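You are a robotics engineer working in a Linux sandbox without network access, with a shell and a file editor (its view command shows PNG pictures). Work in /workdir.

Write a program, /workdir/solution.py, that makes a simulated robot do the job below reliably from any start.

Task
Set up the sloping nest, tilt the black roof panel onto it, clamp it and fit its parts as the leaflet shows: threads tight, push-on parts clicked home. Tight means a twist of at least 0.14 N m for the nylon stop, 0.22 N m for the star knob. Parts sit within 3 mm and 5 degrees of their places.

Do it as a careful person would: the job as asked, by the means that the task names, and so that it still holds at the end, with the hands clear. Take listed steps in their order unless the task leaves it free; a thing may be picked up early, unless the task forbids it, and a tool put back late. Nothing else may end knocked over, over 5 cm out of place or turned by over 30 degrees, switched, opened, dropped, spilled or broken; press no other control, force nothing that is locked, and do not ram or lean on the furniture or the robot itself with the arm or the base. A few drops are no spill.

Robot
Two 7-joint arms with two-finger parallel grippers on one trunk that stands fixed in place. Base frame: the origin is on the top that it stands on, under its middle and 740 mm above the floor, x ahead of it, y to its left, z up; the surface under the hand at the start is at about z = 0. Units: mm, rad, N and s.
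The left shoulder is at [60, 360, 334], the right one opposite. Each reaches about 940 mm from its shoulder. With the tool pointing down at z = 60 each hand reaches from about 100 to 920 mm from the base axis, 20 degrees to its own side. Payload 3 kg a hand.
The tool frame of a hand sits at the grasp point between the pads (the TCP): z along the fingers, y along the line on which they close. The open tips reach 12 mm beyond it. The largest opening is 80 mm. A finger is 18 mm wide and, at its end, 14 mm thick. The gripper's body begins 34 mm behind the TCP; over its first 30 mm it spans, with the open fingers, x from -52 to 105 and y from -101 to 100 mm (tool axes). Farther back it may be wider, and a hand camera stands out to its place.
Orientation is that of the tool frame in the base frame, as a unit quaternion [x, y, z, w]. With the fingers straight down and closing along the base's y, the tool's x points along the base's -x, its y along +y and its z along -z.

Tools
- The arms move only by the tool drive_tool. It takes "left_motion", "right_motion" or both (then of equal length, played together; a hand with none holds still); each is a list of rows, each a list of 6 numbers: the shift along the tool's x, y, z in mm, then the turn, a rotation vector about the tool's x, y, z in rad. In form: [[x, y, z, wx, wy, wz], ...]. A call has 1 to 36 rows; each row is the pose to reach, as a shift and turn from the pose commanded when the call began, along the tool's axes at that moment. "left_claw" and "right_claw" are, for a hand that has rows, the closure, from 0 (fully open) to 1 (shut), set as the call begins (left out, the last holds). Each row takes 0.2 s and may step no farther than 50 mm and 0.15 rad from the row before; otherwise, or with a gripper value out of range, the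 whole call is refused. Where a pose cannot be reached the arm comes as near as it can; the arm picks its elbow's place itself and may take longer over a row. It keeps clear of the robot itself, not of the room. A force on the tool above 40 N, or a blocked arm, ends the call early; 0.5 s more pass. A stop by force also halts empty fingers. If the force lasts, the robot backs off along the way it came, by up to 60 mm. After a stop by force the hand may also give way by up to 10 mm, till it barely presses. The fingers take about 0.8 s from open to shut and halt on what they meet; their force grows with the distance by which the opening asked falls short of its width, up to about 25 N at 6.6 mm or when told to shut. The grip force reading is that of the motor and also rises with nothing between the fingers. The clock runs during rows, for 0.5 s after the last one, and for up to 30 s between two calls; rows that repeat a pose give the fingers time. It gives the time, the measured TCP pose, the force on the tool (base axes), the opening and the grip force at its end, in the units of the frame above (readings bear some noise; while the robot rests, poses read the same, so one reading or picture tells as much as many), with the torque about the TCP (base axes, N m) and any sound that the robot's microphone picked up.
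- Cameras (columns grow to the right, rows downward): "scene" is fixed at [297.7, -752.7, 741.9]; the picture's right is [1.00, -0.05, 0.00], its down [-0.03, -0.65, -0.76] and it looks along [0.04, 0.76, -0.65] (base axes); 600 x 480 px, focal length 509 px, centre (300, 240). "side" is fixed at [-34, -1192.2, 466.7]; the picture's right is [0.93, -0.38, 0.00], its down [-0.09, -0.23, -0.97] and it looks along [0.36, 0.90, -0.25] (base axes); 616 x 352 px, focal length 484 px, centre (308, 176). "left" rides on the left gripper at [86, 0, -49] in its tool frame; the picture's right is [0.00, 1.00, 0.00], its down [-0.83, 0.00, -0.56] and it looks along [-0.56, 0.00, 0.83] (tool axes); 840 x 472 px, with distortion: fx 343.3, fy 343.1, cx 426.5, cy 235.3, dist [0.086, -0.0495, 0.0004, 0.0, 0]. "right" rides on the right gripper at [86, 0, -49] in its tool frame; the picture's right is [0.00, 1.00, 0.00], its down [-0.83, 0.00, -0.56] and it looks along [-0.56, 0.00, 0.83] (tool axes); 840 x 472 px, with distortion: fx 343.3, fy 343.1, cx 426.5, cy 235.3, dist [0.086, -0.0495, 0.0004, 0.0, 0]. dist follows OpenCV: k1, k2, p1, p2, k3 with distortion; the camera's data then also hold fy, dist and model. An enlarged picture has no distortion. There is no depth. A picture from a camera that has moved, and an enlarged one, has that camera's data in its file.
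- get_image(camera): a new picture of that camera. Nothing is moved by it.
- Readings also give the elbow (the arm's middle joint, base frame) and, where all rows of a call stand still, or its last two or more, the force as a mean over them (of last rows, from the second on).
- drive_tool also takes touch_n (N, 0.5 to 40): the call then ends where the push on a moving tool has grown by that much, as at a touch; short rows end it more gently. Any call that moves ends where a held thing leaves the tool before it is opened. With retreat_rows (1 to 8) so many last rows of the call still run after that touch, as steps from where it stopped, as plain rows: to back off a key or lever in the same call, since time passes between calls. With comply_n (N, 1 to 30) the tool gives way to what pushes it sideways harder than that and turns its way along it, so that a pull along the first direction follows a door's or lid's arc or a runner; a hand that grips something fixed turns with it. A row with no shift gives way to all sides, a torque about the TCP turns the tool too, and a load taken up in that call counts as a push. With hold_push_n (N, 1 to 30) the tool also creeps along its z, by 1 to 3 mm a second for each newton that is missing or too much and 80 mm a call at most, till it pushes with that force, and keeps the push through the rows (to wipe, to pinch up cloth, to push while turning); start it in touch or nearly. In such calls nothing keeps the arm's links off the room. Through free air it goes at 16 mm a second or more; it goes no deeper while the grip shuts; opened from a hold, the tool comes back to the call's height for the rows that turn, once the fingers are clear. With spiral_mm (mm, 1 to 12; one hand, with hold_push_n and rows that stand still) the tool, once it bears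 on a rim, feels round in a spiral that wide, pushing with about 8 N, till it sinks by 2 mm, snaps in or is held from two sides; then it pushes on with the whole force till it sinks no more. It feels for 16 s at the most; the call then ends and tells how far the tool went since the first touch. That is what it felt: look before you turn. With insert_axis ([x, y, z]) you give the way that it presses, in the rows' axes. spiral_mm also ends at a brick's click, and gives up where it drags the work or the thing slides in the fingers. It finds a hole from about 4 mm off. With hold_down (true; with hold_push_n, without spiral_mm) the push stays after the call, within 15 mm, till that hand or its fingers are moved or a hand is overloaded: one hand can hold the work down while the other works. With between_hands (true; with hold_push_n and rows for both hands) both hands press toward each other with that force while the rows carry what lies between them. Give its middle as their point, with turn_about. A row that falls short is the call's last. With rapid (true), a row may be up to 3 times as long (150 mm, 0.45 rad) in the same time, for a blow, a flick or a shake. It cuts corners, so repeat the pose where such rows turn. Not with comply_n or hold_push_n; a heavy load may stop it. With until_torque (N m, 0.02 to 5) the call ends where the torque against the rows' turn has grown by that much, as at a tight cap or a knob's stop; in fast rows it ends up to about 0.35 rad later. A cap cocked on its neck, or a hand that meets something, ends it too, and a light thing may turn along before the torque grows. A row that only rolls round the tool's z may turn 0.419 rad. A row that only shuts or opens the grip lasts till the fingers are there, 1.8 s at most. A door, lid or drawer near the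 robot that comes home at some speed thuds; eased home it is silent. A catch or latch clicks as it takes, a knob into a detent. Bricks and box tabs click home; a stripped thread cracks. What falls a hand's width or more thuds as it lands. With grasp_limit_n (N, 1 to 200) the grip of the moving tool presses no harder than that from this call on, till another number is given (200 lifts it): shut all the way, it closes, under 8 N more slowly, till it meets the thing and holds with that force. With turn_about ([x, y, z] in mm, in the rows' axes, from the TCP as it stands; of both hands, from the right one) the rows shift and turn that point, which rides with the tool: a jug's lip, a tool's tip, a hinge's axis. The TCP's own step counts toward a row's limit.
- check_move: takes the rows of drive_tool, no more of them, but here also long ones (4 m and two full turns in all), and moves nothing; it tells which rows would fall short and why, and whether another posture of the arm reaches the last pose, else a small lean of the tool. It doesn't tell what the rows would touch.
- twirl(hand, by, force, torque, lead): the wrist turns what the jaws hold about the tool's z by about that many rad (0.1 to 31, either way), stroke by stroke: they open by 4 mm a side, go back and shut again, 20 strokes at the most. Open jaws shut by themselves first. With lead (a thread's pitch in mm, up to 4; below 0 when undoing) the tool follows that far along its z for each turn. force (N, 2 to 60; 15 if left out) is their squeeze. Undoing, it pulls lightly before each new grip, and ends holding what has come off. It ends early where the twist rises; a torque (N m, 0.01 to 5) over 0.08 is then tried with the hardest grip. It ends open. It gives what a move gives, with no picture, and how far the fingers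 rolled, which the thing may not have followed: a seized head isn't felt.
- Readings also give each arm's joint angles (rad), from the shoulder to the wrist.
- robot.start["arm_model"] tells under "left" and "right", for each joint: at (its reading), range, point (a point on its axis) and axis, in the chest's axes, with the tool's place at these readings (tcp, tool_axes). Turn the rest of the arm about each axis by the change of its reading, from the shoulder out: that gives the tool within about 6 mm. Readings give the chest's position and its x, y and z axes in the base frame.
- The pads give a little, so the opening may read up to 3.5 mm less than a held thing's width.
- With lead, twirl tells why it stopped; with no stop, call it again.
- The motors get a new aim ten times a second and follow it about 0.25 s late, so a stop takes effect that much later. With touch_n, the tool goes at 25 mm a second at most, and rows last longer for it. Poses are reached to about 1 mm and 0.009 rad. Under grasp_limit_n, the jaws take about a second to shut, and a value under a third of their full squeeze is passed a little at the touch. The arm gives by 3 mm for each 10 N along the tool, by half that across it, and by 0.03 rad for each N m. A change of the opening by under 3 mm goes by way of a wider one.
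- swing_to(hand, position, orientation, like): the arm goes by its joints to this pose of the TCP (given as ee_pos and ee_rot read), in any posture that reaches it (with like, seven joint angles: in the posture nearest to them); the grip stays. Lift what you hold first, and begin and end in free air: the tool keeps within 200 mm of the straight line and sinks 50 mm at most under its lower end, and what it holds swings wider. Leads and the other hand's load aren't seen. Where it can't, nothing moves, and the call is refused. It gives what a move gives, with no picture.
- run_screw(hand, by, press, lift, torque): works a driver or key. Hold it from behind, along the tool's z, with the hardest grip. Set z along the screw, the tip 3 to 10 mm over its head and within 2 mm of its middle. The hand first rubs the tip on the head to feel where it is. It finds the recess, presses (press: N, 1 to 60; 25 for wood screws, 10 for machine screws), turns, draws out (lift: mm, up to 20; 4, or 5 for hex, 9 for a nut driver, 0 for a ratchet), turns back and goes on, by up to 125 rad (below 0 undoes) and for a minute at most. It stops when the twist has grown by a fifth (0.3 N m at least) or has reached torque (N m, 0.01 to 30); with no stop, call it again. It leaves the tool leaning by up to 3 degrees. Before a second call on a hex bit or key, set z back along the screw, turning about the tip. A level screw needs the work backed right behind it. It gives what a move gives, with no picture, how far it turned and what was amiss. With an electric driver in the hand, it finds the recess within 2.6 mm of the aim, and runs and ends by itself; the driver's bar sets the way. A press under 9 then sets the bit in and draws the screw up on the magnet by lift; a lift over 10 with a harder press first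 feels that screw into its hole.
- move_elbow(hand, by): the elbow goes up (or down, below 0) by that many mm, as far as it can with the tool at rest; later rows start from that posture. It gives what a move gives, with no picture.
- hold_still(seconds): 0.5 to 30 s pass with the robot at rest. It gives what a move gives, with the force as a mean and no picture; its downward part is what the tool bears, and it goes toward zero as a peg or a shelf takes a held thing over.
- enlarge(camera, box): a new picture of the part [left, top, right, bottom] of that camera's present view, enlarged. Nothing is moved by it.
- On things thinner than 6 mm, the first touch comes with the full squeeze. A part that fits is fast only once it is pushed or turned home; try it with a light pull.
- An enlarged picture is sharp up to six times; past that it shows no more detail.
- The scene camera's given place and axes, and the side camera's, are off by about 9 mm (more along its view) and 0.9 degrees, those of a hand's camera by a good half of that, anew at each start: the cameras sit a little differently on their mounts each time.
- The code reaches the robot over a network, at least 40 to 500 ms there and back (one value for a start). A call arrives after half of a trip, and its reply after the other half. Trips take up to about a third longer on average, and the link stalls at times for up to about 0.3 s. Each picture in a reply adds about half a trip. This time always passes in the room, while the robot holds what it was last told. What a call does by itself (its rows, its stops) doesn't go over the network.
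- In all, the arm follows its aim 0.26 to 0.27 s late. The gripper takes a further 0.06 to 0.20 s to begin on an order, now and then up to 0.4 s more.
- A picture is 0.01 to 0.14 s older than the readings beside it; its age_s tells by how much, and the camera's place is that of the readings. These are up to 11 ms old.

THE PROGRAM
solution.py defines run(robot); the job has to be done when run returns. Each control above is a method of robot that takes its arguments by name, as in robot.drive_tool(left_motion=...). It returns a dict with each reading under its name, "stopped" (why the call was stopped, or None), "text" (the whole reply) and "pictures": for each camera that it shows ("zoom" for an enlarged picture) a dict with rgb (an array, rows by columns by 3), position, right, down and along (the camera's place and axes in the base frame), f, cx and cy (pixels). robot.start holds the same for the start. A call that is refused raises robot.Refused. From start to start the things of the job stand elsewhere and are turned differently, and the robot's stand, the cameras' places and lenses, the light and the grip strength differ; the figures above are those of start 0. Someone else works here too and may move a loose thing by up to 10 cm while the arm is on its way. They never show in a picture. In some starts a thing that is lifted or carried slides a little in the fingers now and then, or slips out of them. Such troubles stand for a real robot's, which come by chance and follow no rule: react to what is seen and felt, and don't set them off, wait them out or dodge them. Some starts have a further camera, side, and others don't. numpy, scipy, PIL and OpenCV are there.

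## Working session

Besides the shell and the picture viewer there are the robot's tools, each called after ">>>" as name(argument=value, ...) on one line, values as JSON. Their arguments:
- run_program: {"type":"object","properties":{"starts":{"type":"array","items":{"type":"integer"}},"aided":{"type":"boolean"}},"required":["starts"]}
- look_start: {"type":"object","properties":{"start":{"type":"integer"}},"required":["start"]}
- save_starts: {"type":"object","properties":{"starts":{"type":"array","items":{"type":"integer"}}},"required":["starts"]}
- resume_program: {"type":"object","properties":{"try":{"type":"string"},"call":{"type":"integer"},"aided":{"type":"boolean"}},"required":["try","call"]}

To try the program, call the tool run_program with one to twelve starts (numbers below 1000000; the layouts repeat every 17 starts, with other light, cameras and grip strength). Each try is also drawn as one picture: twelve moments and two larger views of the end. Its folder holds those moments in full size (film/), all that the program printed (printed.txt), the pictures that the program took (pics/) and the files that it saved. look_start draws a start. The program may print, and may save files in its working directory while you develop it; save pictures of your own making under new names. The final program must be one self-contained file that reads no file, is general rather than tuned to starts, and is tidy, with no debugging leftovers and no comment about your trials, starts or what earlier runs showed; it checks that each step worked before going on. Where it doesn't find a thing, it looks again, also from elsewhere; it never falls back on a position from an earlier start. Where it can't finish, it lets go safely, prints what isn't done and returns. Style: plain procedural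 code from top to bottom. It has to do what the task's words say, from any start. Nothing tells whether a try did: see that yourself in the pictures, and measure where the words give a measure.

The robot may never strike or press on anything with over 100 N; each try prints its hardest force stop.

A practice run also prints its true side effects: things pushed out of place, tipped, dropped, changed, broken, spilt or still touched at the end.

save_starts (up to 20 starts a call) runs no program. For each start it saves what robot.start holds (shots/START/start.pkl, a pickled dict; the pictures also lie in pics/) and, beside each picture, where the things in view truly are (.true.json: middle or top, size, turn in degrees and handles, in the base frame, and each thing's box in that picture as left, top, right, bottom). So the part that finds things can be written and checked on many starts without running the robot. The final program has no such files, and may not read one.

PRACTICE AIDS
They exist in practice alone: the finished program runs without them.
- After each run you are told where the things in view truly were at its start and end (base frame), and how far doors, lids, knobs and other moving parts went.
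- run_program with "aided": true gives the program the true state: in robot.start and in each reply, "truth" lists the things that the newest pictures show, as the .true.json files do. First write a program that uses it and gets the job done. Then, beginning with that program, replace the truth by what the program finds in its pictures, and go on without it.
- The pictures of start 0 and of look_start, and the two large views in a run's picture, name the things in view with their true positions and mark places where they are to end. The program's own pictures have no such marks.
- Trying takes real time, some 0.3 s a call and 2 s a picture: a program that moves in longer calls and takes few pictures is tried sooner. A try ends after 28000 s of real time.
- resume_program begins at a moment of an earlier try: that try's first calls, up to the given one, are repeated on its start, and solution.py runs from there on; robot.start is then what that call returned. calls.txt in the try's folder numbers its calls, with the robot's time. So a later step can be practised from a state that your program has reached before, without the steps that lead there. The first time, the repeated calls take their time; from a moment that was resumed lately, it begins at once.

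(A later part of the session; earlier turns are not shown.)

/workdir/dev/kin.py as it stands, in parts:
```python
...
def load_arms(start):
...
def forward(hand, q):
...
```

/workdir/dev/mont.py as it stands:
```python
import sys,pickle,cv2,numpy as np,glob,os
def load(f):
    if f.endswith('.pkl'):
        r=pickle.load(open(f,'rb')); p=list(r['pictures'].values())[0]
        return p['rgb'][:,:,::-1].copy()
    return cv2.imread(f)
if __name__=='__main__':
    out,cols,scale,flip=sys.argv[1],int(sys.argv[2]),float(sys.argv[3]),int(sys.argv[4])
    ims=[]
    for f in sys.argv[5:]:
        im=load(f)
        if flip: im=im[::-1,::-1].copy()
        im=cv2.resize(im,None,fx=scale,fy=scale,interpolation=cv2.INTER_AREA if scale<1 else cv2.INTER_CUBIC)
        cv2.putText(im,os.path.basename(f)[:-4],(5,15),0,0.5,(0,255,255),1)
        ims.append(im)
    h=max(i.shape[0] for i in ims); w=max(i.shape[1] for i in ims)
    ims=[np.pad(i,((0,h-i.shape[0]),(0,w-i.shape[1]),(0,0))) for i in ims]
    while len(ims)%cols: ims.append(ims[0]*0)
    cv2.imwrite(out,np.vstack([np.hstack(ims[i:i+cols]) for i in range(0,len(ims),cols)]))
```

>>> run_program(starts=[0], aided=true)

```text
start 0: the program ran to its end; ended at 154 s after 115 calls; force stops 0; side effects: none; picture: runs/004_start0/film.png
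truly, at the start (base frame, mm): black roof panel middle [395.0, 405.0, 46.0], turned 0.0 degrees; clamp bar middle [194.0, -102.0, 7.0], turned -106.0 degrees; rail slider middle [413.0, -352.0, 18.0], turned -126.0 degrees; clamp bar middle [252.0, -316.0, 7.0], turned -80.0 degrees; rail slider middle [306.0, -306.0, 18.0], turned -101.0 degrees; rest pad middle [161.0, 163.0, 11.0], turned -95.0 degrees; rest pad middle [295.0, 133.0, 11.0], turned -78.0 degrees; rest pad middle [216.0, 150.0, 11.0], turned -64.0 degrees; rest pad middle [211.0, 50.0, 11.0], turned -63.0 degrees; nylon stop middle [205.0, -38.0, 26.0], turned -115.0 degrees; nylon stop middle [272.0, -118.0, 26.0], turned -94.0 degrees; star knob middle [319.0, -200.0, 15.0], turned -109.0 degrees; rail buffer middle [508.0, -207.0, 17.0], turned -67.0 degrees; drain spout middle [444.0, -216.0, 17.0], turned -80.0 degrees; star knob middle [206.0, -175.0, 15.0], turned -117.0 degrees; rail buffer middle [312.0, -256.0, 17.0], turned -61.0 degrees
truly, at the end (base frame, mm): black roof panel middle [395.0, 405.0, 46.0], turned 0.0 degrees; clamp bar middle [194.0, -102.0, 7.0], turned -106.0 degrees; rail slider middle [413.0, -352.0, 18.0], turned -126.0 degrees; clamp bar middle [252.0, -316.0, 7.0], turned -80.0 degrees; rail slider middle [306.0, -306.0, 18.0], turned -101.0 degrees; rest pad middle [161.0, 163.0, 11.0], turned -95.0 degrees; rest pad middle [295.0, 133.0, 11.0], turned -78.0 degrees; rest pad middle [216.0, 150.0, 11.0], turned -64.0 degrees; rest pad middle [211.0, 50.0, 11.0], turned -63.0 degrees; nylon stop middle [205.0, -38.0, 26.0], turned -115.0 degrees; nylon stop middle [272.0, -118.0, 26.0], turned -94.0 degrees; star knob middle [319.0, -200.0, 15.0], turned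 -109.0 degrees; rail buffer middle [508.0, -207.0, 17.0], turned -67.0 degrees; drain spout middle [444.0, -216.0, 17.0], turned -80.0 degrees; star knob middle [206.0, -175.0, 15.0], turned -117.0 degrees; rail buffer middle [312.0, -256.0, 17.0], turned -61.0 degrees
r [-0.4  0.   0.3] [-0.06 -0.04 -0.07] q [ 0.57 -0.4   0.33  2.65  0.93  0.36  1.6 ] dq 0.025 fk [-0.4  0.6 -0.2] None 3.2
   drift [0. 0. 0.]
swing right [375.  94. 335.] err [-0.5  0.4 -0. ] [ 0.08 -0.09 -0.08] q [ 1.06  0.28  0.08  1.7  -0.48  1.64 -0.25] dq 0.028 fk [-0.1 -0.6 -0.3] None 3.4
   drift [ 0.   0.  -0.2]
swing right [374.   0. 319.] err [0.6 0.  0.2] [ 0.15 -0.26  0.2 ] q [ 0.89 -0.31  0.07  2.55 -0.83  0.7  -0.94] dq 0.006 fk [-0.1  0.1  0.3] None 2.4
   drift [-0.2  0.1 -0.2]
swing right [409.  50. 270.] err [0.1 0.  0.4] [-0.11  0.02  0.01] q [0.81 0.09 0.03 2.11 0.11 1.04 0.78] dq 0.056 fk [-0.3  0.6  0.3] None 3.3
   drift [ 0.  -0.1  0.1]
swing right [ 401. -106.  305.] err [ 0.1  0.2 -0.2] [ 0.1  -0.04 -0.01] q [ 0.53 -0.44  0.07  2.66  0.29  0.73 -0.97] dq 0.014 fk [ 0.1 -0.2 -0.7] None 3.3
   drift [0.1 0.1 0. ]
swing right [502.   5. 341.] err [-0.2  0.2  0.2] [ 0.08 -0.03 -0.03] q [ 0.59  0.43  0.02  1.43  0.21  1.81 -0.21] dq 0.011 fk [-0.3  0.4  0.3] None 3.0
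   drift [-0.1 -0.1  0. ]
swing right [378.  50. 339.] err [ 0.1 -0.3 -0.1] [-0.01  0.15 -0.11] q [ 0.8  -0.04  0.07  2.08  0.12  1.2   0.82] dq 0.02 fk [-0.6  0.5  0.3] None 2.4
   drift [ 0.   0.1 -0.1]
swing right [ 400 -250  300] err [ 0.4 -0.4 -0.4] [ 0.11 -0.11 -0.23] q [ 0.22 -0.56  0.09  2.7   0.06  1.    0.27] dq 0.005 fk [-0.1 -0.1  0.2] None 2.1
swing left [400.  61. 414.] err [-0.2 -0.5  0.2] [-0.04  0.    0.  ] q [ 0.46 -0.54  0.03  2.59  1.17  0.93 -1.76] dq 0.014 fk [ 0.1  0.4 -0.2] None 2.9
   drift [0.1 0.2 0.1]
swing right [ 400 -250  300] err [ 0.1 -0.1 -0.6] [0.08 0.08 0.08] q [ 0.27 -0.56  0.04  2.7   0.03  1.   -1.28] dq 0.01 fk [-0.4 -0.3 -0.1] None 3.1
swing right [ 400 -150  370] err [0.3 0.2 0. ] [-0.08  0.08  0.  ] q [ 0.48 -0.48  0.06  2.46  0.03  1.17 -1.05] dq 0.003 fk [ 0.3 -0.4 -0.1] None 1.3
swing right [ 400 -150  370] err [0.1 0.2 0. ] [0.   0.   0.02] q [ 0.45 -0.49  0.09  2.46  0.04  1.17 -0.1 ] dq 0.009 fk [-0.2 -0.3 -0.8] None 2.2
swing right [ 350 -450  350] err [ 0.1 -0.1  0.4] [ 0.23 -0.23  0.11] q [-0.23 -0.82 -0.07  2.73 -0.05  1.22 -0.25] dq 0.008 fk [-0.1  0.5 -0.1] None 2.2
swing left [395. 704. 145.] err [-0.6  0.2 -0.3] [ 0.15 -0.24 -0.16] q [-0.95  0.44 -0.01  1.98  0.42  1.41 -2.75] dq 0.006 fk [ 0.2 -0.4 -0.2] None 3.1
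   drift [ 0.3 -0.2  0.1]
swing left [354.  79. 314.] err [-0.3 -0.4 -0. ] [ 0.12 -0.09  0.07] q [ 0.54 -0.12  0.01  2.26  0.45  1.51 -2.53] dq 0.028 fk [ 0.1  0.8 -0.2] None 3.4
   drift [ 0.4  0.4 -0.1]
```

```bash
cd /workdir; R=runs/004_start0; grep -E "refused|no ik" $R/printed.txt; grep -v -E "^(left|right)_|drift|^swing" $R/printed.txt | head; python3 dev/mont.py v/a.png 2 1 1 $R/H?.pkl
```

```text
time_s: 2.0
chest position: [-0.1, 0.1, 333.9]
chest axes: [[1.0, -0.0002, 0.0], [0.0002, 1.0, 0.0], [0.0, 0.0, 1.0]]
```

View /workdir/v/a.png

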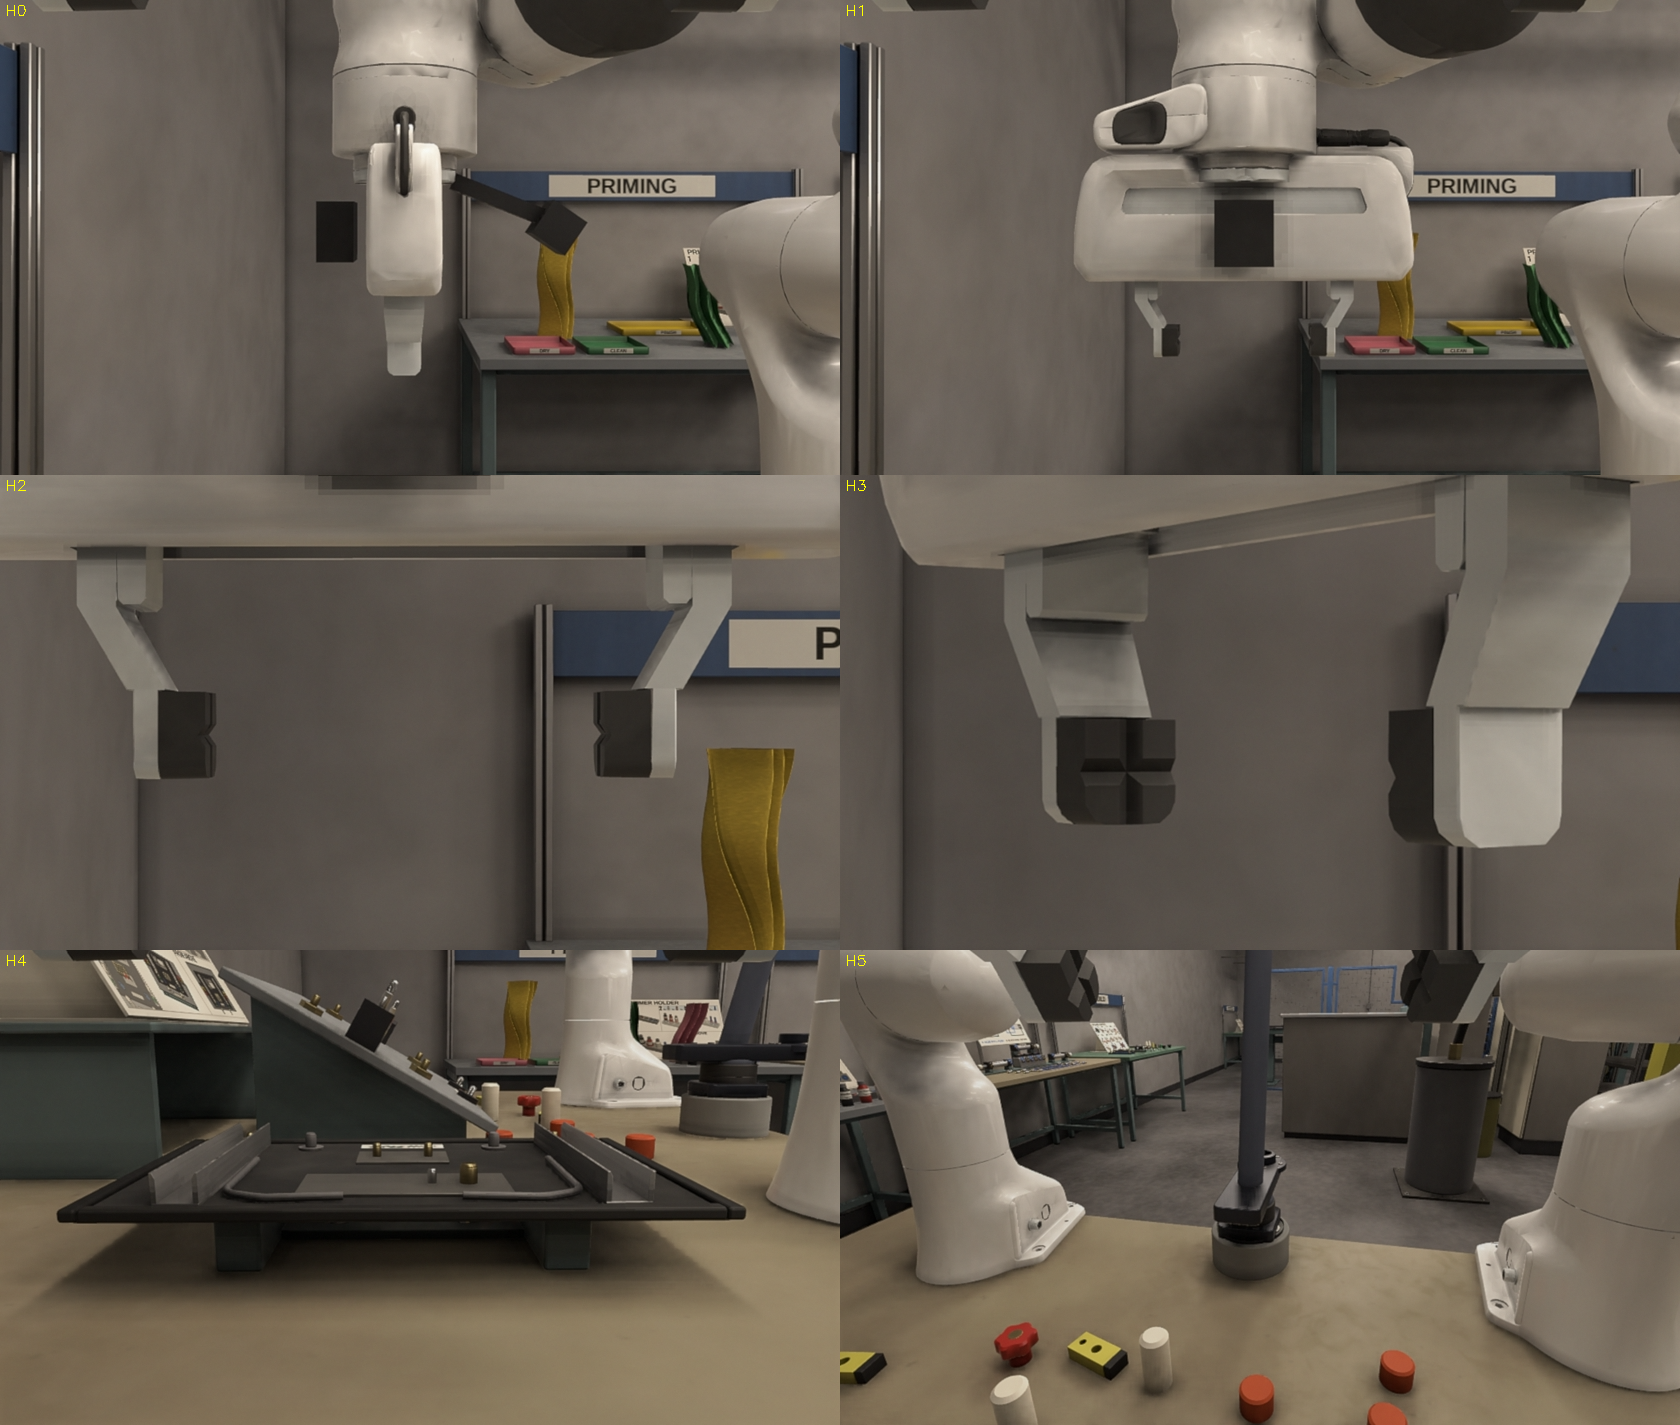

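```bash
cd /workdir; cat > dev/vis.py <<'EOF'
import numpy as np, cv2, pickle
from scipy.spatial.transform import Rotation as Rot
from scipy.optimize import least_squares
np.set_printoptions(precision=2,suppress=True,linewidth=170)
def unit(v): return v / np.maximum(np.linalg.norm(v, axis=-1, keepdims=True), 1e-9)
def frame(R, p):
    T = np.eye(4); T[:3, :3] = R; T[:3, 3] = p
    return T
def step(x): return frame(Rot.from_rotvec(x[3:]).as_matrix(), x[:3])
def unstep(T): return np.r_[T[:3,3], Rot.from_matrix(T[:3,:3]).as_rotvec()]
def carry(T, P): return P @ T[:3,:3].T + T[:3,3]
inv = np.linalg.inv
def solid(rings, spacing=3.0, foot=True, weight=1.0):
    rings = np.array(rings, float)
    nxt = np.roll(rings, -1, 1)
    side = unit(np.cross(nxt[:-1] - rings[:-1], rings[1:] - rings[:-1]))
    up = np.tile(unit(rings[-1].mean(0) - rings[0].mean(0)), (1, rings.shape[1], 1))
    faces = np.concatenate([-up, side, up])
    k = 0 if foot else 1
    a = np.concatenate([rings[k:], rings[:-1]]).reshape(-1, 3)
    b = np.concatenate([nxt[k:], rings[1:]]).reshape(-1, 3)
    n1 = np.concatenate([faces[k:-1], side]).reshape(-1, 3)
    n2 = np.concatenate([faces[k + 1:], np.roll(side, 1, 1)]).reshape(-1, 3)
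    length = np.linalg.norm(b - a, axis=1)
    count = np.ceil(length / spacing + 0.0137).astype(int)
    i = np.repeat(np.arange(len(a)), count)
    t = np.concatenate([(np.arange(c) + 0.5) / c for c in count])[:, None]
    normals = np.concatenate([side.reshape(-1, 3), -up[0, :1], up[0, :1]])
    anchors = np.concatenate([rings[:-1].reshape(-1, 3), rings[0, :1], rings[-1, :1]])
    return dict(point=a[i] + t * (b - a)[i], way=unit(b - a)[i], n1=n1[i], n2=n2[i], weight=weight * (length / count / spacing)[i],
                normals=normals, offsets=(normals * anchors).sum(1))
def box(x0, x1, y0, y1, z0, z1, **kw):
    return solid([[(x0, y0, z), (x1, y0, z), (x1, y1, z), (x0, y1, z)] for z in (z0, z1)], **kw)
def turned(x, y, profile, sides=24, phase=0.0, **kw):
    a = phase + np.arange(sides) * 2 * np.pi / sides
    return solid([np.c_[x + r * np.cos(a), y + r * np.sin(a), np.full(sides, z)] for r, z in profile], **kw)
def model(solids):
    m = {k: np.concatenate([s[k] for s in solids]) for k in ('point', 'way', 'n1', 'n2', 'weight')}
    m['sharp'] = (m['n1'] * m['n2']).sum(1) < 0.8
    m['solids'] = solids
    return m
def hidden(points, eye, solids, grow=-0.05):
    out = np.zeros(len(points), bool)
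    for s in solids:
        d0 = points @ s['normals'].T - s['offsets'] - grow
        d1 = s['normals'] @ eye - s['offsets'] - grow
        t = d0 / np.where(np.abs(d0 - d1) < 1e-9, 1e-9, d0 - d1)
        enter = np.where(d0 > d1, t, 0).max(1).clip(0)
        leave = np.where(d0 < d1, t, 1).min(1).clip(None, 1)
        out |= enter < leave
    return out
def project(pic, C):
    return np.stack([pic['cx'] + pic['f'] * C[..., 0] / C[..., 2], pic['cy'] + pic['f'] * C[..., 1] / C[..., 2]], -1)
def match(pic, m, T, reach, blockers=(), floor=2.0):
    """T: model -> camera"""
    eye = inv(T)[:3, 3]
    ray = eye - m['point']
    f1, f2 = (ray * m['n1']).sum(1) > 0, (ray * m['n2']).sum(1) > 0
    C = carry(T, m['point'])
    uv = project(pic, C)
    h, w = pic['rgb'].shape[:2]
    i = np.flatnonzero(((f1 != f2) | (m['sharp'] & f1)) & (m['weight'] > 0) & (C[:, 2] > 20) & (uv > 3).all(1) & (uv < (w - 4, h - 4)).all(1))
    i = i[~hidden(m['point'][i], eye, m['solids'])]
    for solids, B, grow in blockers:
        i = i[~hidden(carry(inv(B), C[i]), inv(B)[:3, 3], solids, grow)]
    uv = uv[i]
    along = unit(project(pic, carry(T, m['point'][i] + 0.1 * m['way'][i])) - uv)
    normal = along[:, ::-1] * (1, -1)
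    if 'tone' not in pic:
        pic['tone'] = 100 * np.log(cv2.GaussianBlur(pic['rgb'].astype(np.float32), (0, 0), 0.7) + 60)
    s = np.arange(-reach - 2, reach + 3)
    prof = 0
    for o in (-1.5, 0, 1.5):
        g = (uv[:, None] + o * along[:, None] + s[None, :, None] * normal[:, None]).astype(np.float32)
        prof = prof + cv2.remap(pic['tone'], g[..., 0], g[..., 1], cv2.INTER_CUBIC, borderMode=cv2.BORDER_REPLICATE) / 3
    G = np.linalg.norm(prof[:, 2:] - prof[:, :-2], axis=2) / 2
    l, c, r = G[:, :-2], G[:, 1:-1], G[:, 2:]
    peak = (c >= l) & (c > r) & (c > floor) & (c > 0.3 * c.max(1, keepdims=True))
    off = np.where(peak, s[2:-2] + 0.5 * (l - r) / np.minimum(l - 2 * c + r, -1e-6), 1e3)
    return dict(i=i, uv=uv, normal=normal, off=off)
def misses(pic, m, T, e):
    d = ((project(pic, carry(T, m['point'][e['i']])) - e['uv']) * e['normal']).sum(1)
    r = d[:, None] - e['off']
    return r[np.arange(len(r)), np.abs(r).argmin(1)]
def fingers(width):
    out = []
    for s in (-1, 1):
        y = sorted([s * width / 2, s * (width / 2 + 14)]); Y = sorted([s * (width / 2 + 8), s * (width / 2 + 27)])
        out += [box(-9, 9, *y, -9.5, 9.5), box(-11, 11, *Y, -40, -8)]
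    return out
def tool_of(state, hand): return frame(Rot.from_quat(state[hand + '_ee_rot']).as_matrix(), state[hand + '_ee_pos'])
def cam_of(pic): return frame(Rot.from_matrix(np.c_[pic['right'], pic['down'], pic['along']]).as_matrix(), pic['position'])
def draw(pic, m, T, e, k=2):
    im = cv2.resize(pic['rgb'][:, :, ::-1], None, fx=k, fy=k, interpolation=cv2.INTER_CUBIC)
    r = misses(pic, m, T, e)
    for (u, v), d in zip((project(pic, carry(T, m['point'][e['i']])) + .5) * k - .5, r):
        cv2.circle(im, (int(round(u)), int(round(v))), 1, (0, 255, 0) if abs(d) < 1 else (0, 0, 255), -1)
    return im
def gauss_newton(fun, x, scale, rounds=4, eps=None):
    for _ in range(rounds):
        r, w = fun(x)
        J = np.stack([(fun(x + np.eye(len(x))[j] * eps[j])[0] - r) / eps[j] for j in range(len(x))], 1)
        ok = np.abs(J * eps).max(1) < 0.3
        W = w * ok * (np.abs(r)<100) / (1 + (r / scale) ** 2) ** 2
        H = J.T @ (J * W[:, None])
        x = x - np.linalg.solve(H + 1e-3*np.eye(len(x)), J.T @ (W * r))
    return x
EOF
cat > dev/sfm.py <<'EOF'
from vis import *
import glob,sys
P0=dict(u0=-135,u1=125,v=205,pl=-60,pu=60,pv=110,hr=12.7,hh=6,pr=4,ph=16,su=-117,sv=70,sr=12,sh=5,l0=-128,l1=-112,lv=42.5,bw=13,b0=163,b1=203,bh=37,kv=177,kr=5,kh=61,dv=194,dr=3,dh=46)
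def nest(p):
    globals().update(p)
    s=[box(u0,u1,-v,v,-10,0,spacing=8,foot=False),box(l0,l1,-lv,lv,0,0.3,foot=False)]
    for g in(-1,1):
        for u in (pl,pu):
            s+=[turned(u,g*pv,[(hr,0),(hr,hh)],6,foot=False),turned(u,g*pv,[(pr,hh),(pr,ph-1.2),(pr-1,ph)],12,foot=False)]
        s+=[turned(su,g*sv,[(sr,0),(sr,sh)]),box(-bw,bw,*sorted([g*b0,g*b1]),0,bh),turned(0,g*kv,[(kr,bh),(kr,kh-1),(kr-1,kh)],12,foot=False),turned(0,g*dv,[(dr,bh),(dr,dh-2),(dr-1.2,dh)],12,foot=False)]
    return model(s)
if __name__=='__main__':
    V=[]
    N=frame(Rot.from_euler('y',-30,degrees=True).as_matrix(),[430,50,111])
    for f in sorted(glob.glob('../runs/004_start0/N_*.pkl'),key=lambda f:(f.split('_')[-2],int(f.split('_')[-1][:-4]))):
        r=pickle.load(open(f,'rb')); hand=f.split('_')[-2]; pic=r['pictures']['zoom']
        V.append(dict(pic=pic,hand=hand,tool=tool_of(r['state'],hand),cam=cam_of(pic),T=inv(cam_of(pic))@N,name=f.split('/')[-1],q=r['state'][hand+'_joint angles']))
    p=dict(P0); keys=[k for k in p if k not in('pv','pl')]
    EPS=np.array([1e-3]*3+[1e-5]*3)
    for it,(reach,sc) in enumerate([(20,8),(12,4),(6,2),(4,1),(3,.7),(3,.7),(3,.7)]):
        m=nest(p)
        for w in V:
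            w['e']=e=match(w['pic'],m,w['T'],reach,[(fingers(80),inv(w['cam'])@w['tool'],5)])
            x=gauss_newton(lambda x:(misses(w['pic'],m,w['T']@step(x),e),m['weight'][e['i']]),np.zeros(6),sc,eps=EPS)
            w['T']=w['T']@step(x)
        if it>=2:
            for rep in range(3):
                m=nest(p); ms=[nest({**p,k:p[k]+1e-4}) for k in keys]
                n=len(keys); H=np.eye(n+6*len(V))*1e-2; g=np.zeros(len(H))
                for j,w in enumerate(V):
                    w['e']=e=match(w['pic'],m,w['T'],reach,[(fingers(80),inv(w['cam'])@w['tool'],5)])
                    r=misses(w['pic'],m,w['T'],e)
                    J=np.stack([(misses(w['pic'],mm,w['T'],e)-r)/1e-4 for mm in ms]+[(misses(w['pic'],m,w['T']@step(np.eye(6)[k]*EPS[k]),e)-r)/EPS[k] for k in range(6)],1)
                    W=m['weight'][e['i']]*(np.abs(J[:,:n+3]).max(1)<50)*(np.abs(J).max(1)<5000)/(1+(r/sc)**2)**2*(np.abs(r)<100)
                    ix=np.r_[np.arange(n),n+6*j+np.arange(6)]
                    H[np.ix_(ix,ix)]+=J.T@(J*W[:,None]); g[ix]+=J.T@(W*r)
                x=-np.linalg.solve(H,g)
                for k,d in zip(keys,x): p[k]+=d
                for j,w in enumerate(V): w['T']=w['T']@step(x[n+6*j:n+6*j+6])
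    print({k:round(float(x),2) for k,x in p.items()})
    m=nest(p)
    for w in V:
        w['e']=e=match(w['pic'],m,w['T'],3,[(fingers(80),inv(w['cam'])@w['tool'],5)])
        r=misses(w['pic'],m,w['T'],e); x=unstep(w['cam']@w['T']); c=unstep(inv(w['tool'])@w['cam'])
        print(w['name'],w['pic']['f'],len(r),np.mean(np.abs(r)<1).round(2),np.median(np.abs(r[np.abs(r)<2])).round(2),x[:3],np.degrees(x[3:]),c[:3],np.degrees(c[3:]))
    cv2.imwrite('../v/a.png',draw(V[3]['pic'],m,V[3]['T'],V[3]['e']))
    pickle.dump([{k:w[k] for k in('hand','tool','cam','T','q','name')} for w in V],open('sfm.pkl','wb'))
EOF
cd dev; time python3 sfm.py
```

```text
{'u0': -133.81, 'u1': 124.59, 'v': 204.01, 'pl': -60.0, 'pu': 59.99, 'pv': 110.0, 'hr': 11.76, 'hh': 5.26, 'pr': 4.03, 'ph': 16.08, 'su': -117.75, 'sv': 70.11, 'sr': 12.04, 'sh': 5.14, 'l0': -128.21, 'l1': -111.81, 'lv': 42.69, 'bw': 13.72, 'b0': 162.05, 'b1': 202.6, 'bh': 35.1, 'kv': 176.01, 'kr': 4.05, 'kh': 60.11, 'dv': 194.01, 'dr': 2.56, 'dh': 43.65}
N_left_0.pkl 322.5 948 0.86 0.2 [430.86  51.46 106.39] [  0.35 -29.65   0.13] [ 86.21   0.14 -49.53] [-26.74 -26.83  87.09]
N_left_1.pkl 406.6 944 0.86 0.17 [428.76  51.69 106.51] [  0.34 -29.63   0.01] [ 86.35   0.3  -49.42] [-26.75 -26.79  87.04]
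N_left_2.pkl 406.6 945 0.81 0.22 [433.24  51.61 107.04] [  0.35 -29.65   0.23] [ 85.64   0.46 -49.24] [-26.79 -26.81  87.02]
N_left_3.pkl 406.6 941 0.82 0.24 [431.74  49.53 106.59] [  0.46 -29.91   0.1 ] [ 86.26   0.15 -49.49] [-26.81 -26.76  87.03]
N_left_4.pkl 406.6 940 0.84 0.2 [429.87  53.54 107.15] [  0.13 -29.61   0.23] [ 85.61   0.33 -49.47] [-26.81 -26.79  87.  ]
N_left_5.pkl 406.6 692 0.83 0.15 [432.76  52.17 107.73] [  0.28 -30.42   0.05] [ 86.67   0.05 -49.31] [-26.78 -26.74  87.1 ]
N_left_6.pkl 406.6 688 0.83 0.16 [430.56  48.87 106.76] [ -0.27 -29.72   0.06] [ 85.84  -0.53 -49.63] [-26.84 -26.72  87.06]
N_left_7.pkl 406.6 816 0.87 0.22 [433.02  47.91 107.32] [ -0.09 -30.33   0.2 ] [ 86.34   0.17 -49.07] [-26.75 -26.77  87.05]
N_left_8.pkl 406.6 886 0.86 0.19 [431.67  51.59 106.74] [  0.34 -29.65   0.12] [ 85.85   0.59 -49.82] [-26.8  -26.83  87.06]
N_left_9.pkl 406.6 901 0.81 0.22 [432.48  47.23 107.35] [  0.32 -30.07   0.21] [ 85.8   -0.14 -49.43] [-26.85 -26.72  87.06]
N_left_10.pkl 406.6 833 0.87 0.27 [429.02  50.54 106.84] [  0.43 -29.91  -0.11] [ 86.65   0.09 -49.72] [-26.88 -26.79  87.15]
N_left_11.pkl 406.6 948 0.87 0.18 [431.18  51.81 106.45] [  0.38 -29.68   0.13] [ 85.86   0.52 -49.41] [-26.75 -26.85  87.07]
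N_right_0.pkl 322.5 949 0.86 0.2 [426.67  48.26 114.25] [ -0.25 -30.39   0.23] [ 86.11   0.18 -49.38] [-26.78 -26.82  87.02]
N_right_1.pkl 406.6 940 0.85 0.21 [427.6   48.03 115.12] [ -0.23 -30.43   0.34] [ 86.4    0.06 -49.05] [-26.84 -26.83  87.06]
N_right_2.pkl 406.6 945 0.82 0.2 [426.08  48.15 112.93] [ -0.3  -30.44   0.12] [ 85.95   0.15 -49.  ] [-26.85 -26.82  87.08]
N_right_3.pkl 406.6 933 0.82 0.24 [426.07  50.89 114.46] [ -0.5  -30.12   0.37] [ 86.32   0.25 -49.11] [-26.72 -26.76  87.11]
N_right_4.pkl 406.6 934 0.84 0.21 [428.47  46.47 113.46] [  0.01 -30.6   -0.06] [ 86.13   0.5  -48.91] [-26.78 -26.85  86.97]
N_right_5.pkl 406.6 657 0.86 0.15 [426.7   52.26 115.38] [ -0.51 -29.85   0.24] [ 86.38   0.09 -49.17] [-26.65 -26.85  86.96]
N_right_6.pkl 406.6 657 0.83 0.15 [430.97  48.4  116.43] [  0.5  -30.32   0.32] [ 86.19   0.07 -49.51] [-26.73 -26.87  87.  ]
N_right_7.pkl 406.6 799 0.86 0.24 [432.08  49.57 116.35] [  0.58 -29.81   0.27] [ 85.95   0.04 -49.71] [-26.8  -26.75  87.06]
N_right_8.pkl 406.6 884 0.86 0.19 [425.96  48.57 113.91] [ -0.3  -30.42   0.22] [ 86.25   0.06 -49.37] [-26.78 -26.71  87.04]
N_right_9.pkl 406.6 879 0.86 0.23 [431.03  46.48 112.83] [  0.46 -30.47  -0.17] [ 85.79   0.27 -49.03] [-26.83 -26.7   87.1 ]
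N_right_10.pkl 406.6 829 0.87 0.27 [430.18  46.62 114.5 ] [  0.09 -30.61   0.04] [ 86.28   0.49 -48.94] [-26.76 -26.86  87.11]
N_right_11.pkl 406.6 950 0.88 0.18 [426.4   48.   114.24] [ -0.3  -30.44   0.22] [ 86.63   0.1  -49.03] [-26.81 -26.81  87.09]
real	0m6.624s
user	0m6.587s
sys	0m0.176s
```

View /workdir/v/a.png

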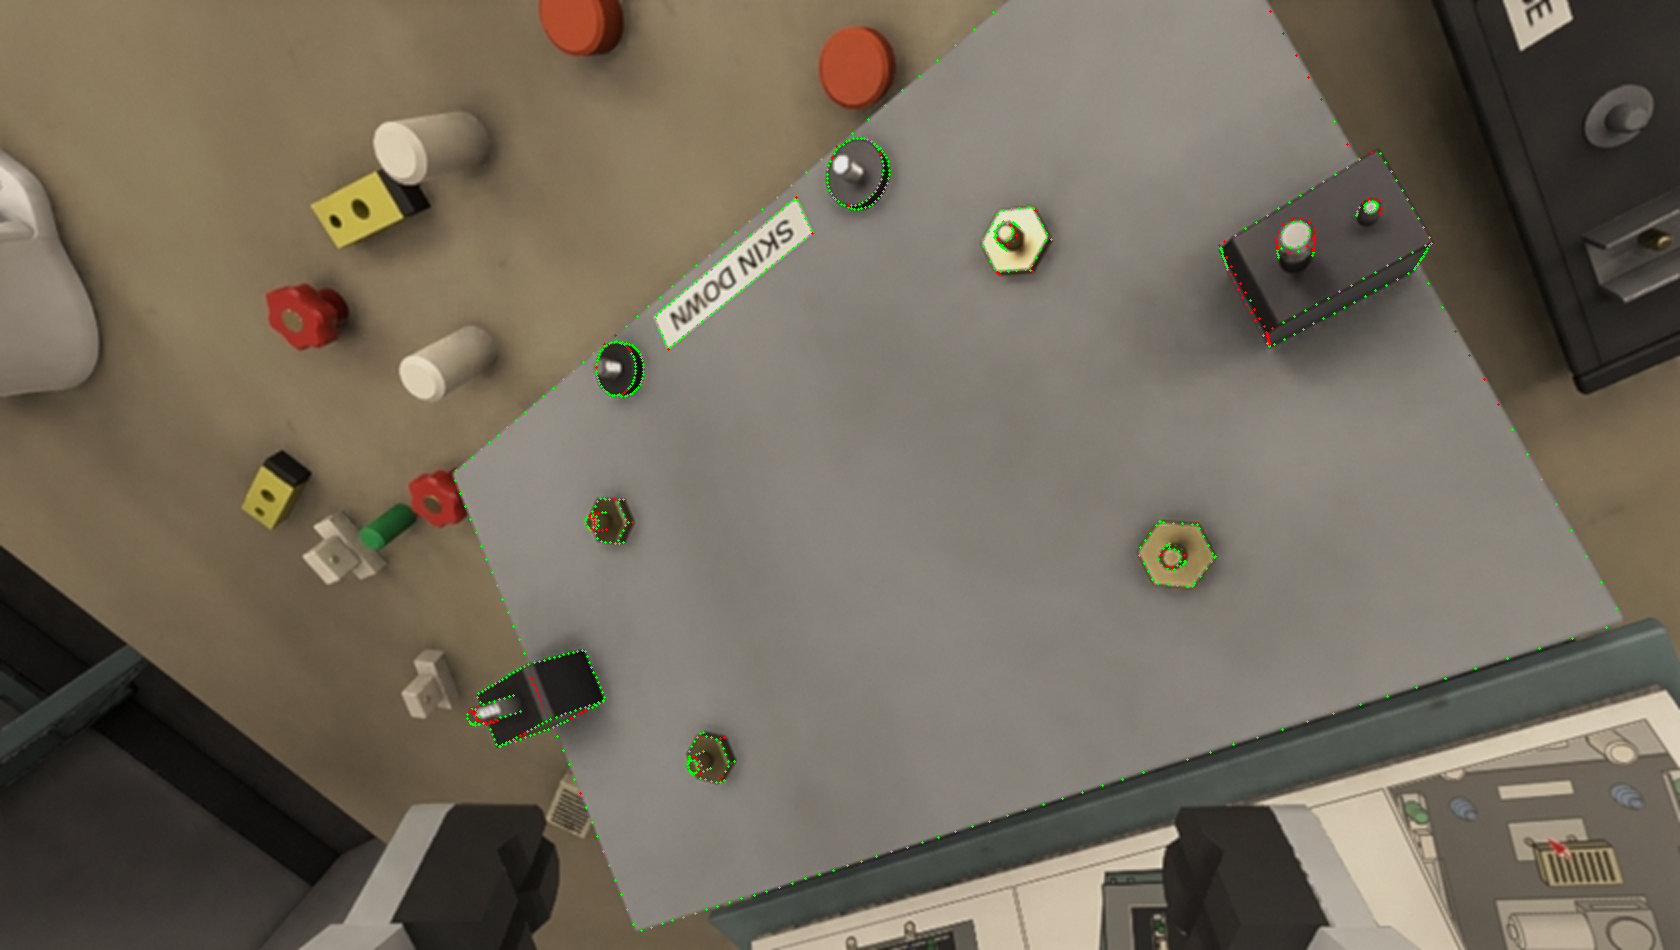

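```bash
cd /workdir/dev; cat > he.py <<'EOF'
from vis import *
V=pickle.load(open('sfm.pkl','rb'))
exec(open('kin.py').read())
load_arms(pickle.load(open('../shots/0/start.pkl','rb')))
M=step(np.mean([unstep(inv(w['tool'])@w['cam']) for w in V],0)); print(M)
for mode in ('cam','tool','fk','mean'):
  for scale in (0,1):
    def base(w):
        c=w['cam']; t=w['tool']@M; f=forward(w['hand'],w['q'])[0][0]@M
        return dict(cam=c,tool=t,fk=f,mean=c@step(unstep(inv(c)@t)/2))[mode]
    B=[base(w) for w in V]
    def res(x,show=False):
        out=[]
        for w,b in zip(V,B):
            k=0 if w['hand']=='left' else 6
            T=w['T'].copy(); T[:3,3]*=1+x[18]*scale
            d=unstep(inv(step(x[12:18]))@b@step(x[k:k+6])@T)
            out.append(d*[1,1,1,200,200,200])
        return np.array(out) if show else np.concatenate(out)
    s=least_squares(res,np.r_[np.zeros(12),430,50,110,0,-0.5236,0,0],x_scale='jac')
    x=s.x; print(mode,scale,'rms',res(x,True).std(0),'L',x[:3],np.degrees(x[3:6]),'R',x[6:9],np.degrees(x[9:12]),'N',x[12:15],np.degrees(x[15:18]),round(x[18],4))
EOF
python3 he.py
```

```text
[[  0.    -0.83  -0.56  86.14]
 [  1.     0.     0.     0.18]
 [  0.    -0.56   0.83 -49.32]
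 [  0.     0.     0.     1.  ]]
cam 0 rms [0.19 0.16 0.24 0.13 0.19 0.09] L [ 0.41 -0.08 -5.96] [-0.3  -0.33  0.03] R [0.57 4.8  3.12] [0.48 0.28 0.24] N [429.92  50.33 112.59] [  0.02 -29.98   0.03] 0.0
cam 1 rms [0.19 0.16 0.23 0.13 0.19 0.09] L [ 0.41 -0.08 -6.44] [-0.3  -0.33  0.03] R [0.57 4.81 2.66] [0.48 0.28 0.24] N [429.9   50.33 112.6 ] [  0.02 -29.98   0.03] 0.0015
tool 0 rms [0.24 0.16 0.18 0.2  0.29 0.2 ] L [ 0.36  0.01 -5.62] [-0.28 -0.33  0.09] R [0.48 4.55 3.57] [0.49 0.26 0.29] N [429.96  50.09 112.16] [  0.02 -29.97  -0.03] 0.0
tool 1 rms [0.24 0.16 0.16 0.2  0.29 0.2 ] L [ 0.36  0.01 -6.66] [-0.28 -0.33  0.09] R [0.48 4.56 2.56] [0.49 0.26 0.29] N [429.91  50.09 112.18] [  0.02 -29.97  -0.03] 0.0032
fk 0 rms [0.49 0.32 0.25 0.19 0.23 0.21] L [ 0.34  0.04 -5.9 ] [-0.31 -0.29  0.05] R [0.32 4.7  3.3 ] [0.46 0.29 0.28] N [429.87  50.24 112.38] [  0.05 -29.98  -0.  ] 0.0
fk 1 rms [0.49 0.32 0.24 0.19 0.23 0.21] L [ 0.34  0.04 -6.81] [-0.31 -0.29  0.05] R [0.33 4.71 2.41] [0.46 0.29 0.28] N [429.83  50.24 112.4 ] [  0.05 -29.98  -0.  ] 0.0028
mean 0 rms [0.15 0.12 0.18 0.15 0.23 0.13] L [ 0.39 -0.04 -5.79] [-0.29 -0.33  0.06] R [0.53 4.68 3.35] [0.48 0.27 0.27] N [429.94  50.21 112.37] [  0.02 -29.97  -0.  ] 0.0
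mean 1 rms [0.15 0.12 0.18 0.15 0.23 0.13] L [ 0.39 -0.04 -6.55] [-0.29 -0.33  0.06] R [0.53 4.69 2.61] [0.48 0.27 0.27] N [429.91  50.21 112.39] [  0.02 -29.97  -0.  ] 0.0023
```

```bash
cd /workdir/dev; cat > dims.py <<'EOF'
from vis import *
import glob,sys
EPS=np.array([1e-3]*3+[1e-5]*3)
ERR=dict(left=step(np.r_[0.39,-0.04,-5.79,np.radians([-0.29,-0.33,0.05])]),right=step(np.r_[0.55,4.75,3.3,np.radians([0.48,0.275,0.25])]))
M=frame(Rot.from_matrix(np.array([[0,1,0],[-0.8268,0,-0.5624],[-0.5624,0,0.8268]]).T).as_matrix(),[86.14,0.18,-49.32])
def views(files,hand,N):
    V=[]
    for f in files:
        r=pickle.load(open(f,'rb')); pic=r['pictures']['zoom']
        h=hand or ('left' if 'left' in f else 'right')
        cam=cam_of(pic)@ERR[h]
        V.append(dict(pic=pic,hand=h,tool=cam_of(pic)@inv(M),cam=cam,T=inv(cam)@N,name=f.split('/')[-1]))
    return V
def fitdims(V,build,p,fixed,N,dof=(0,1,5),sched=[(20,8),(12,4),(6,2),(4,1),(3,.7),(3,.7)],first=2):
    p=dict(p); keys=[k for k in p if k not in fixed]
    for w in V: w['d']=np.zeros(6)
    Tv=lambda w,N,d: step(d)@inv(w['cam'])@N
    for it,(reach,sc) in enumerate(sched):
        for rep in range(3):
            ks=keys if it>=first else []
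            m=build(p); ms=[build({**p,k:p[k]+1e-4}) for k in ks]
            n=len(ks)+len(dof); pr=np.r_[np.ones(len(ks))*.3,np.ones(len(dof))*1e-2,np.tile([1/.15**2]*3+[1/.0008**2]*3,len(V))*sc**2*4]
            H=np.diag(pr); g=pr*np.r_[np.zeros(n),np.concatenate([w['d'] for w in V])]
            for j,w in enumerate(V):
                T=w['T']=Tv(w,N,w['d']); pic=w['pic']
                z=max(1,pic['f']/np.linalg.norm(T[:3,3])/3)
                try: w['e']=e=match(pic,m,T,int(reach*z),[(fingers(80),inv(w['cam'])@w['tool'],2)])
                except Exception: w['e']=None; continue
                r=misses(pic,m,T,e)
                J=np.stack([(misses(pic,mm,T,e)-r)/1e-4 for mm in ms]+[(misses(pic,m,Tv(w,N@step(np.eye(6)[k]*EPS[k]),w['d']),e)-r)/EPS[k] for k in dof]+[(misses(pic,m,Tv(w,N,w['d']+np.eye(6)[k]*EPS[k]),e)-r)/EPS[k] for k in range(6)],1)
                W=m['weight'][e['i']]*(np.abs(J[:,:len(ks)+2]).max(1)<50)*(np.abs(J).max(1)<9000)/(1+(r/sc/z)**2)**2*(np.abs(r)<100)/z
                ix=np.r_[np.arange(n),n+6*j+np.arange(6)]
                H[np.ix_(ix,ix)]+=J.T@(J*W[:,None]); g[ix]+=J.T@(W*r)
            x=-np.linalg.solve(H,g)
            for k,d in zip(ks,x): p[k]+=d
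            d=np.zeros(6); d[list(dof)]=x[len(ks):n]; N=N@step(d)
            for j,w in enumerate(V): w['d']+=x[n+6*j:n+6*j+6]
    x=unstep(N); print(x[:3],np.degrees(x[3:]),{k:round(float(x),2) for k,x in p.items()})
    return m,N
def panel(p):
    globals().update(p)
    s=[box(-px,px,-py,py,0,t,spacing=8,weight=0),box(l0,l1,-lv,lv,t,t+0.3,foot=False),box(e0,e1,-ev,ev,t,eh,foot=False),box(f0,f1,fa,fb,t,eh,foot=False),
       turned(mx,my,[(mr,eh),(mr,mh-1.2),(mr-1,mh)],12,foot=False),turned(nx,ny,[(nr,eh),(nr,nh-1.2),(nr-.8,nh)],12,foot=False)]
    for g in(-1,1):
        s+=[box(-px,px,*sorted([g*py,g*(py-rw)]),0,rh,spacing=8),box(*sorted([g*px,g*(px-rw)]),rw-py,py-rw,0,rh,spacing=8)]
        s+=[box(-rl,rl,g*ry+a*ro-wt/2,g*ry+a*ro+wt/2,t,wh,spacing=6,foot=False) for a in (-1,1)]
        s+=[box(-rl,rl,g*ry-ro,g*ry+ro,t,fh,foot=False)]
        s+=[turned(ax,g*ay,[(ar,fh),(ar,ah-1.2),(ar-1,ah)],12,foot=False),turned(bx,g*by,[(bR,t),(bR,bH)],foot=False),turned(bx,g*by,[(br,bH),(br,bh-1.2),(br-1,bh)],12,foot=False),turned(cx,g*cy,[(cr,eh),(cr,ch-1.2),(cr-1,ch)],12,foot=False)]
    return model(s)
if __name__=='__main__':
    N=frame(Rot.from_euler('z',90,degrees=True).as_matrix(),[395,405,35])
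    V=views(sorted(glob.glob('../runs/004_start0/P_*.pkl'))+['../runs/004_start0/H4.pkl']+sorted(glob.glob('../runs/003_start0/pan?_z?.pkl')),'left',N)
    m,N=fitdims(V,panel,dict(px=105,py=160,t=3,l0=-90,l1=-76,lv=30,e0=-52,e1=-14,ev=30,eh=4.5,f0=23,f1=73,fa=-57,fb=57,mx=48,my=36,mr=5,mh=17,nx=48,ny=16,nr=2.5,nh=13,rw=8,rh=6,rl=91,ry=111,ro=11,wt=1.5,wh=21,fh=4.5,ax=-74,ay=111,ar=2.5,ah=15,bx=-73,by=66,bR=9,bH=4,br=4,bh=14,cx=-33,cy=17,cr=2.5,ch=14),(),N,dof=(0,1,5),sched=[(6,2),(4,1),(3,.7),(3,.7),(3,.7)],first=1)
    cv2.imwrite('../v/a.png',np.hstack([draw(V[k]['pic'],m,V[k]['T'],V[k]['e'],1) for k in (7,9)]))
    for s in range(17):
        d=pickle.load(open(f'../shots/{s}/start.pkl','rb')); print(s,[unstep(inv(tool_of(d,h))@cam_of(d['pictures'][h]))[:3] for h in('left','right')],d['pictures']['left']['f'],d['pictures']['left']['cx'],end=';')
EOF
python3 dims.py
```

```text
[395.01 405.22  35.  ] [ 0.  0. 90.] {'px': 104.94, 'py': 159.84, 't': 4.31, 'l0': -89.45, 'l1': -74.68, 'lv': 30.39, 'e0': -51.9, 'e1': -13.98, 'ev': 29.95, 'eh': 6.08, 'f0': 22.22, 'f1': 72.09, 'fa': -56.04, 'fb': 57.93, 'mx': 47.21, 'my': 35.88, 'mr': 4.96, 'mh': 16.37, 'nx': 47.13, 'ny': 15.92, 'nr': 2.53, 'nh': 13.6, 'rw': 7.71, 'rh': 5.94, 'rl': 90.28, 'ry': 110.78, 'ro': 10.87, 'wt': 0.0, 'wh': 21.5, 'fh': 5.61, 'ax': -74.2, 'ay': 110.45, 'ar': 2.76, 'ah': 15.36, 'bx': -72.03, 'by': 66.05, 'bR': 9.12, 'bH': 6.23, 'br': 4.14, 'bh': 15.97, 'cx': -32.94, 'cy': 17.01, 'cr': 3.01, 'ch': 14.93}
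0 [array([ 85.6,   0.1, -49.7]), array([ 86.2,   0.1, -49.3])] 343.3 426.5;1 [array([ 86.1,   0.3, -49.5]), array([ 86.3,   0. , -49. ])] 343.3 426.5;2 [array([ 86. ,  -0.1, -49.8]), array([ 85.9,  -0.1, -49.3])] 343.3 426.5;3 [array([ 86.3,   0.1, -49.5]), array([ 86.4,  -0.1, -49.4])] 343.3 426.5;4 [array([ 85.6,  -0.1, -49.3]), array([ 85.9,   0.3, -49.4])] 343.3 426.5;5 [array([ 86.1,   0.4, -49.1]), array([ 86. ,   0.1, -49.5])] 343.3 426.5;6 [array([ 85.6,  -0.2, -49.2]), array([ 86. ,   0.1, -49.6])] 343.3 426.5;7 [array([ 85.9,  -0.2, -49.4]), array([ 86. ,   0.1, -49. ])] 343.3 426.5;8 [array([ 86. ,  -0.1, -49.5]), array([ 85.8,   0. , -49.3])] 343.3 426.5;9 [array([ 86. ,   0. , -49.4]), array([ 85.8,  -0.4, -49.1])] 343.3 426.5;10 [array([ 86.2,  -0.2, -49.5]), array([ 85.8,  -0.4, -49.3])] 343.3 426.5;11 [array([ 86.2,   0.1, -49.4]), array([ 86.2,  -0.1, -49.3])] 343.3 426.5;12 [array([ 84.7,   0.4, -48.6]), array([ 86.1,   0.3, -49.5])] 343.3 426.5;13 [array([ 86.1,   0.2, -49.2]), array([ 86.2,   0. , -49.3])] 343.3 426.5;14 [array([ 86.2,  -0.2, -49.4]), array([ 85.9,  -0.2, -49.3])] 343.3 426.5;15 [array([ 86.4,   0.2, -49.5]), array([ 86.3,  -0.2, -49.4])] 343.3 426.5;16 [array([ 86.2,  -0.2, -49.4]), array([ 85.7,  -0.4, -49.4])] 343.3 426.5;
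```

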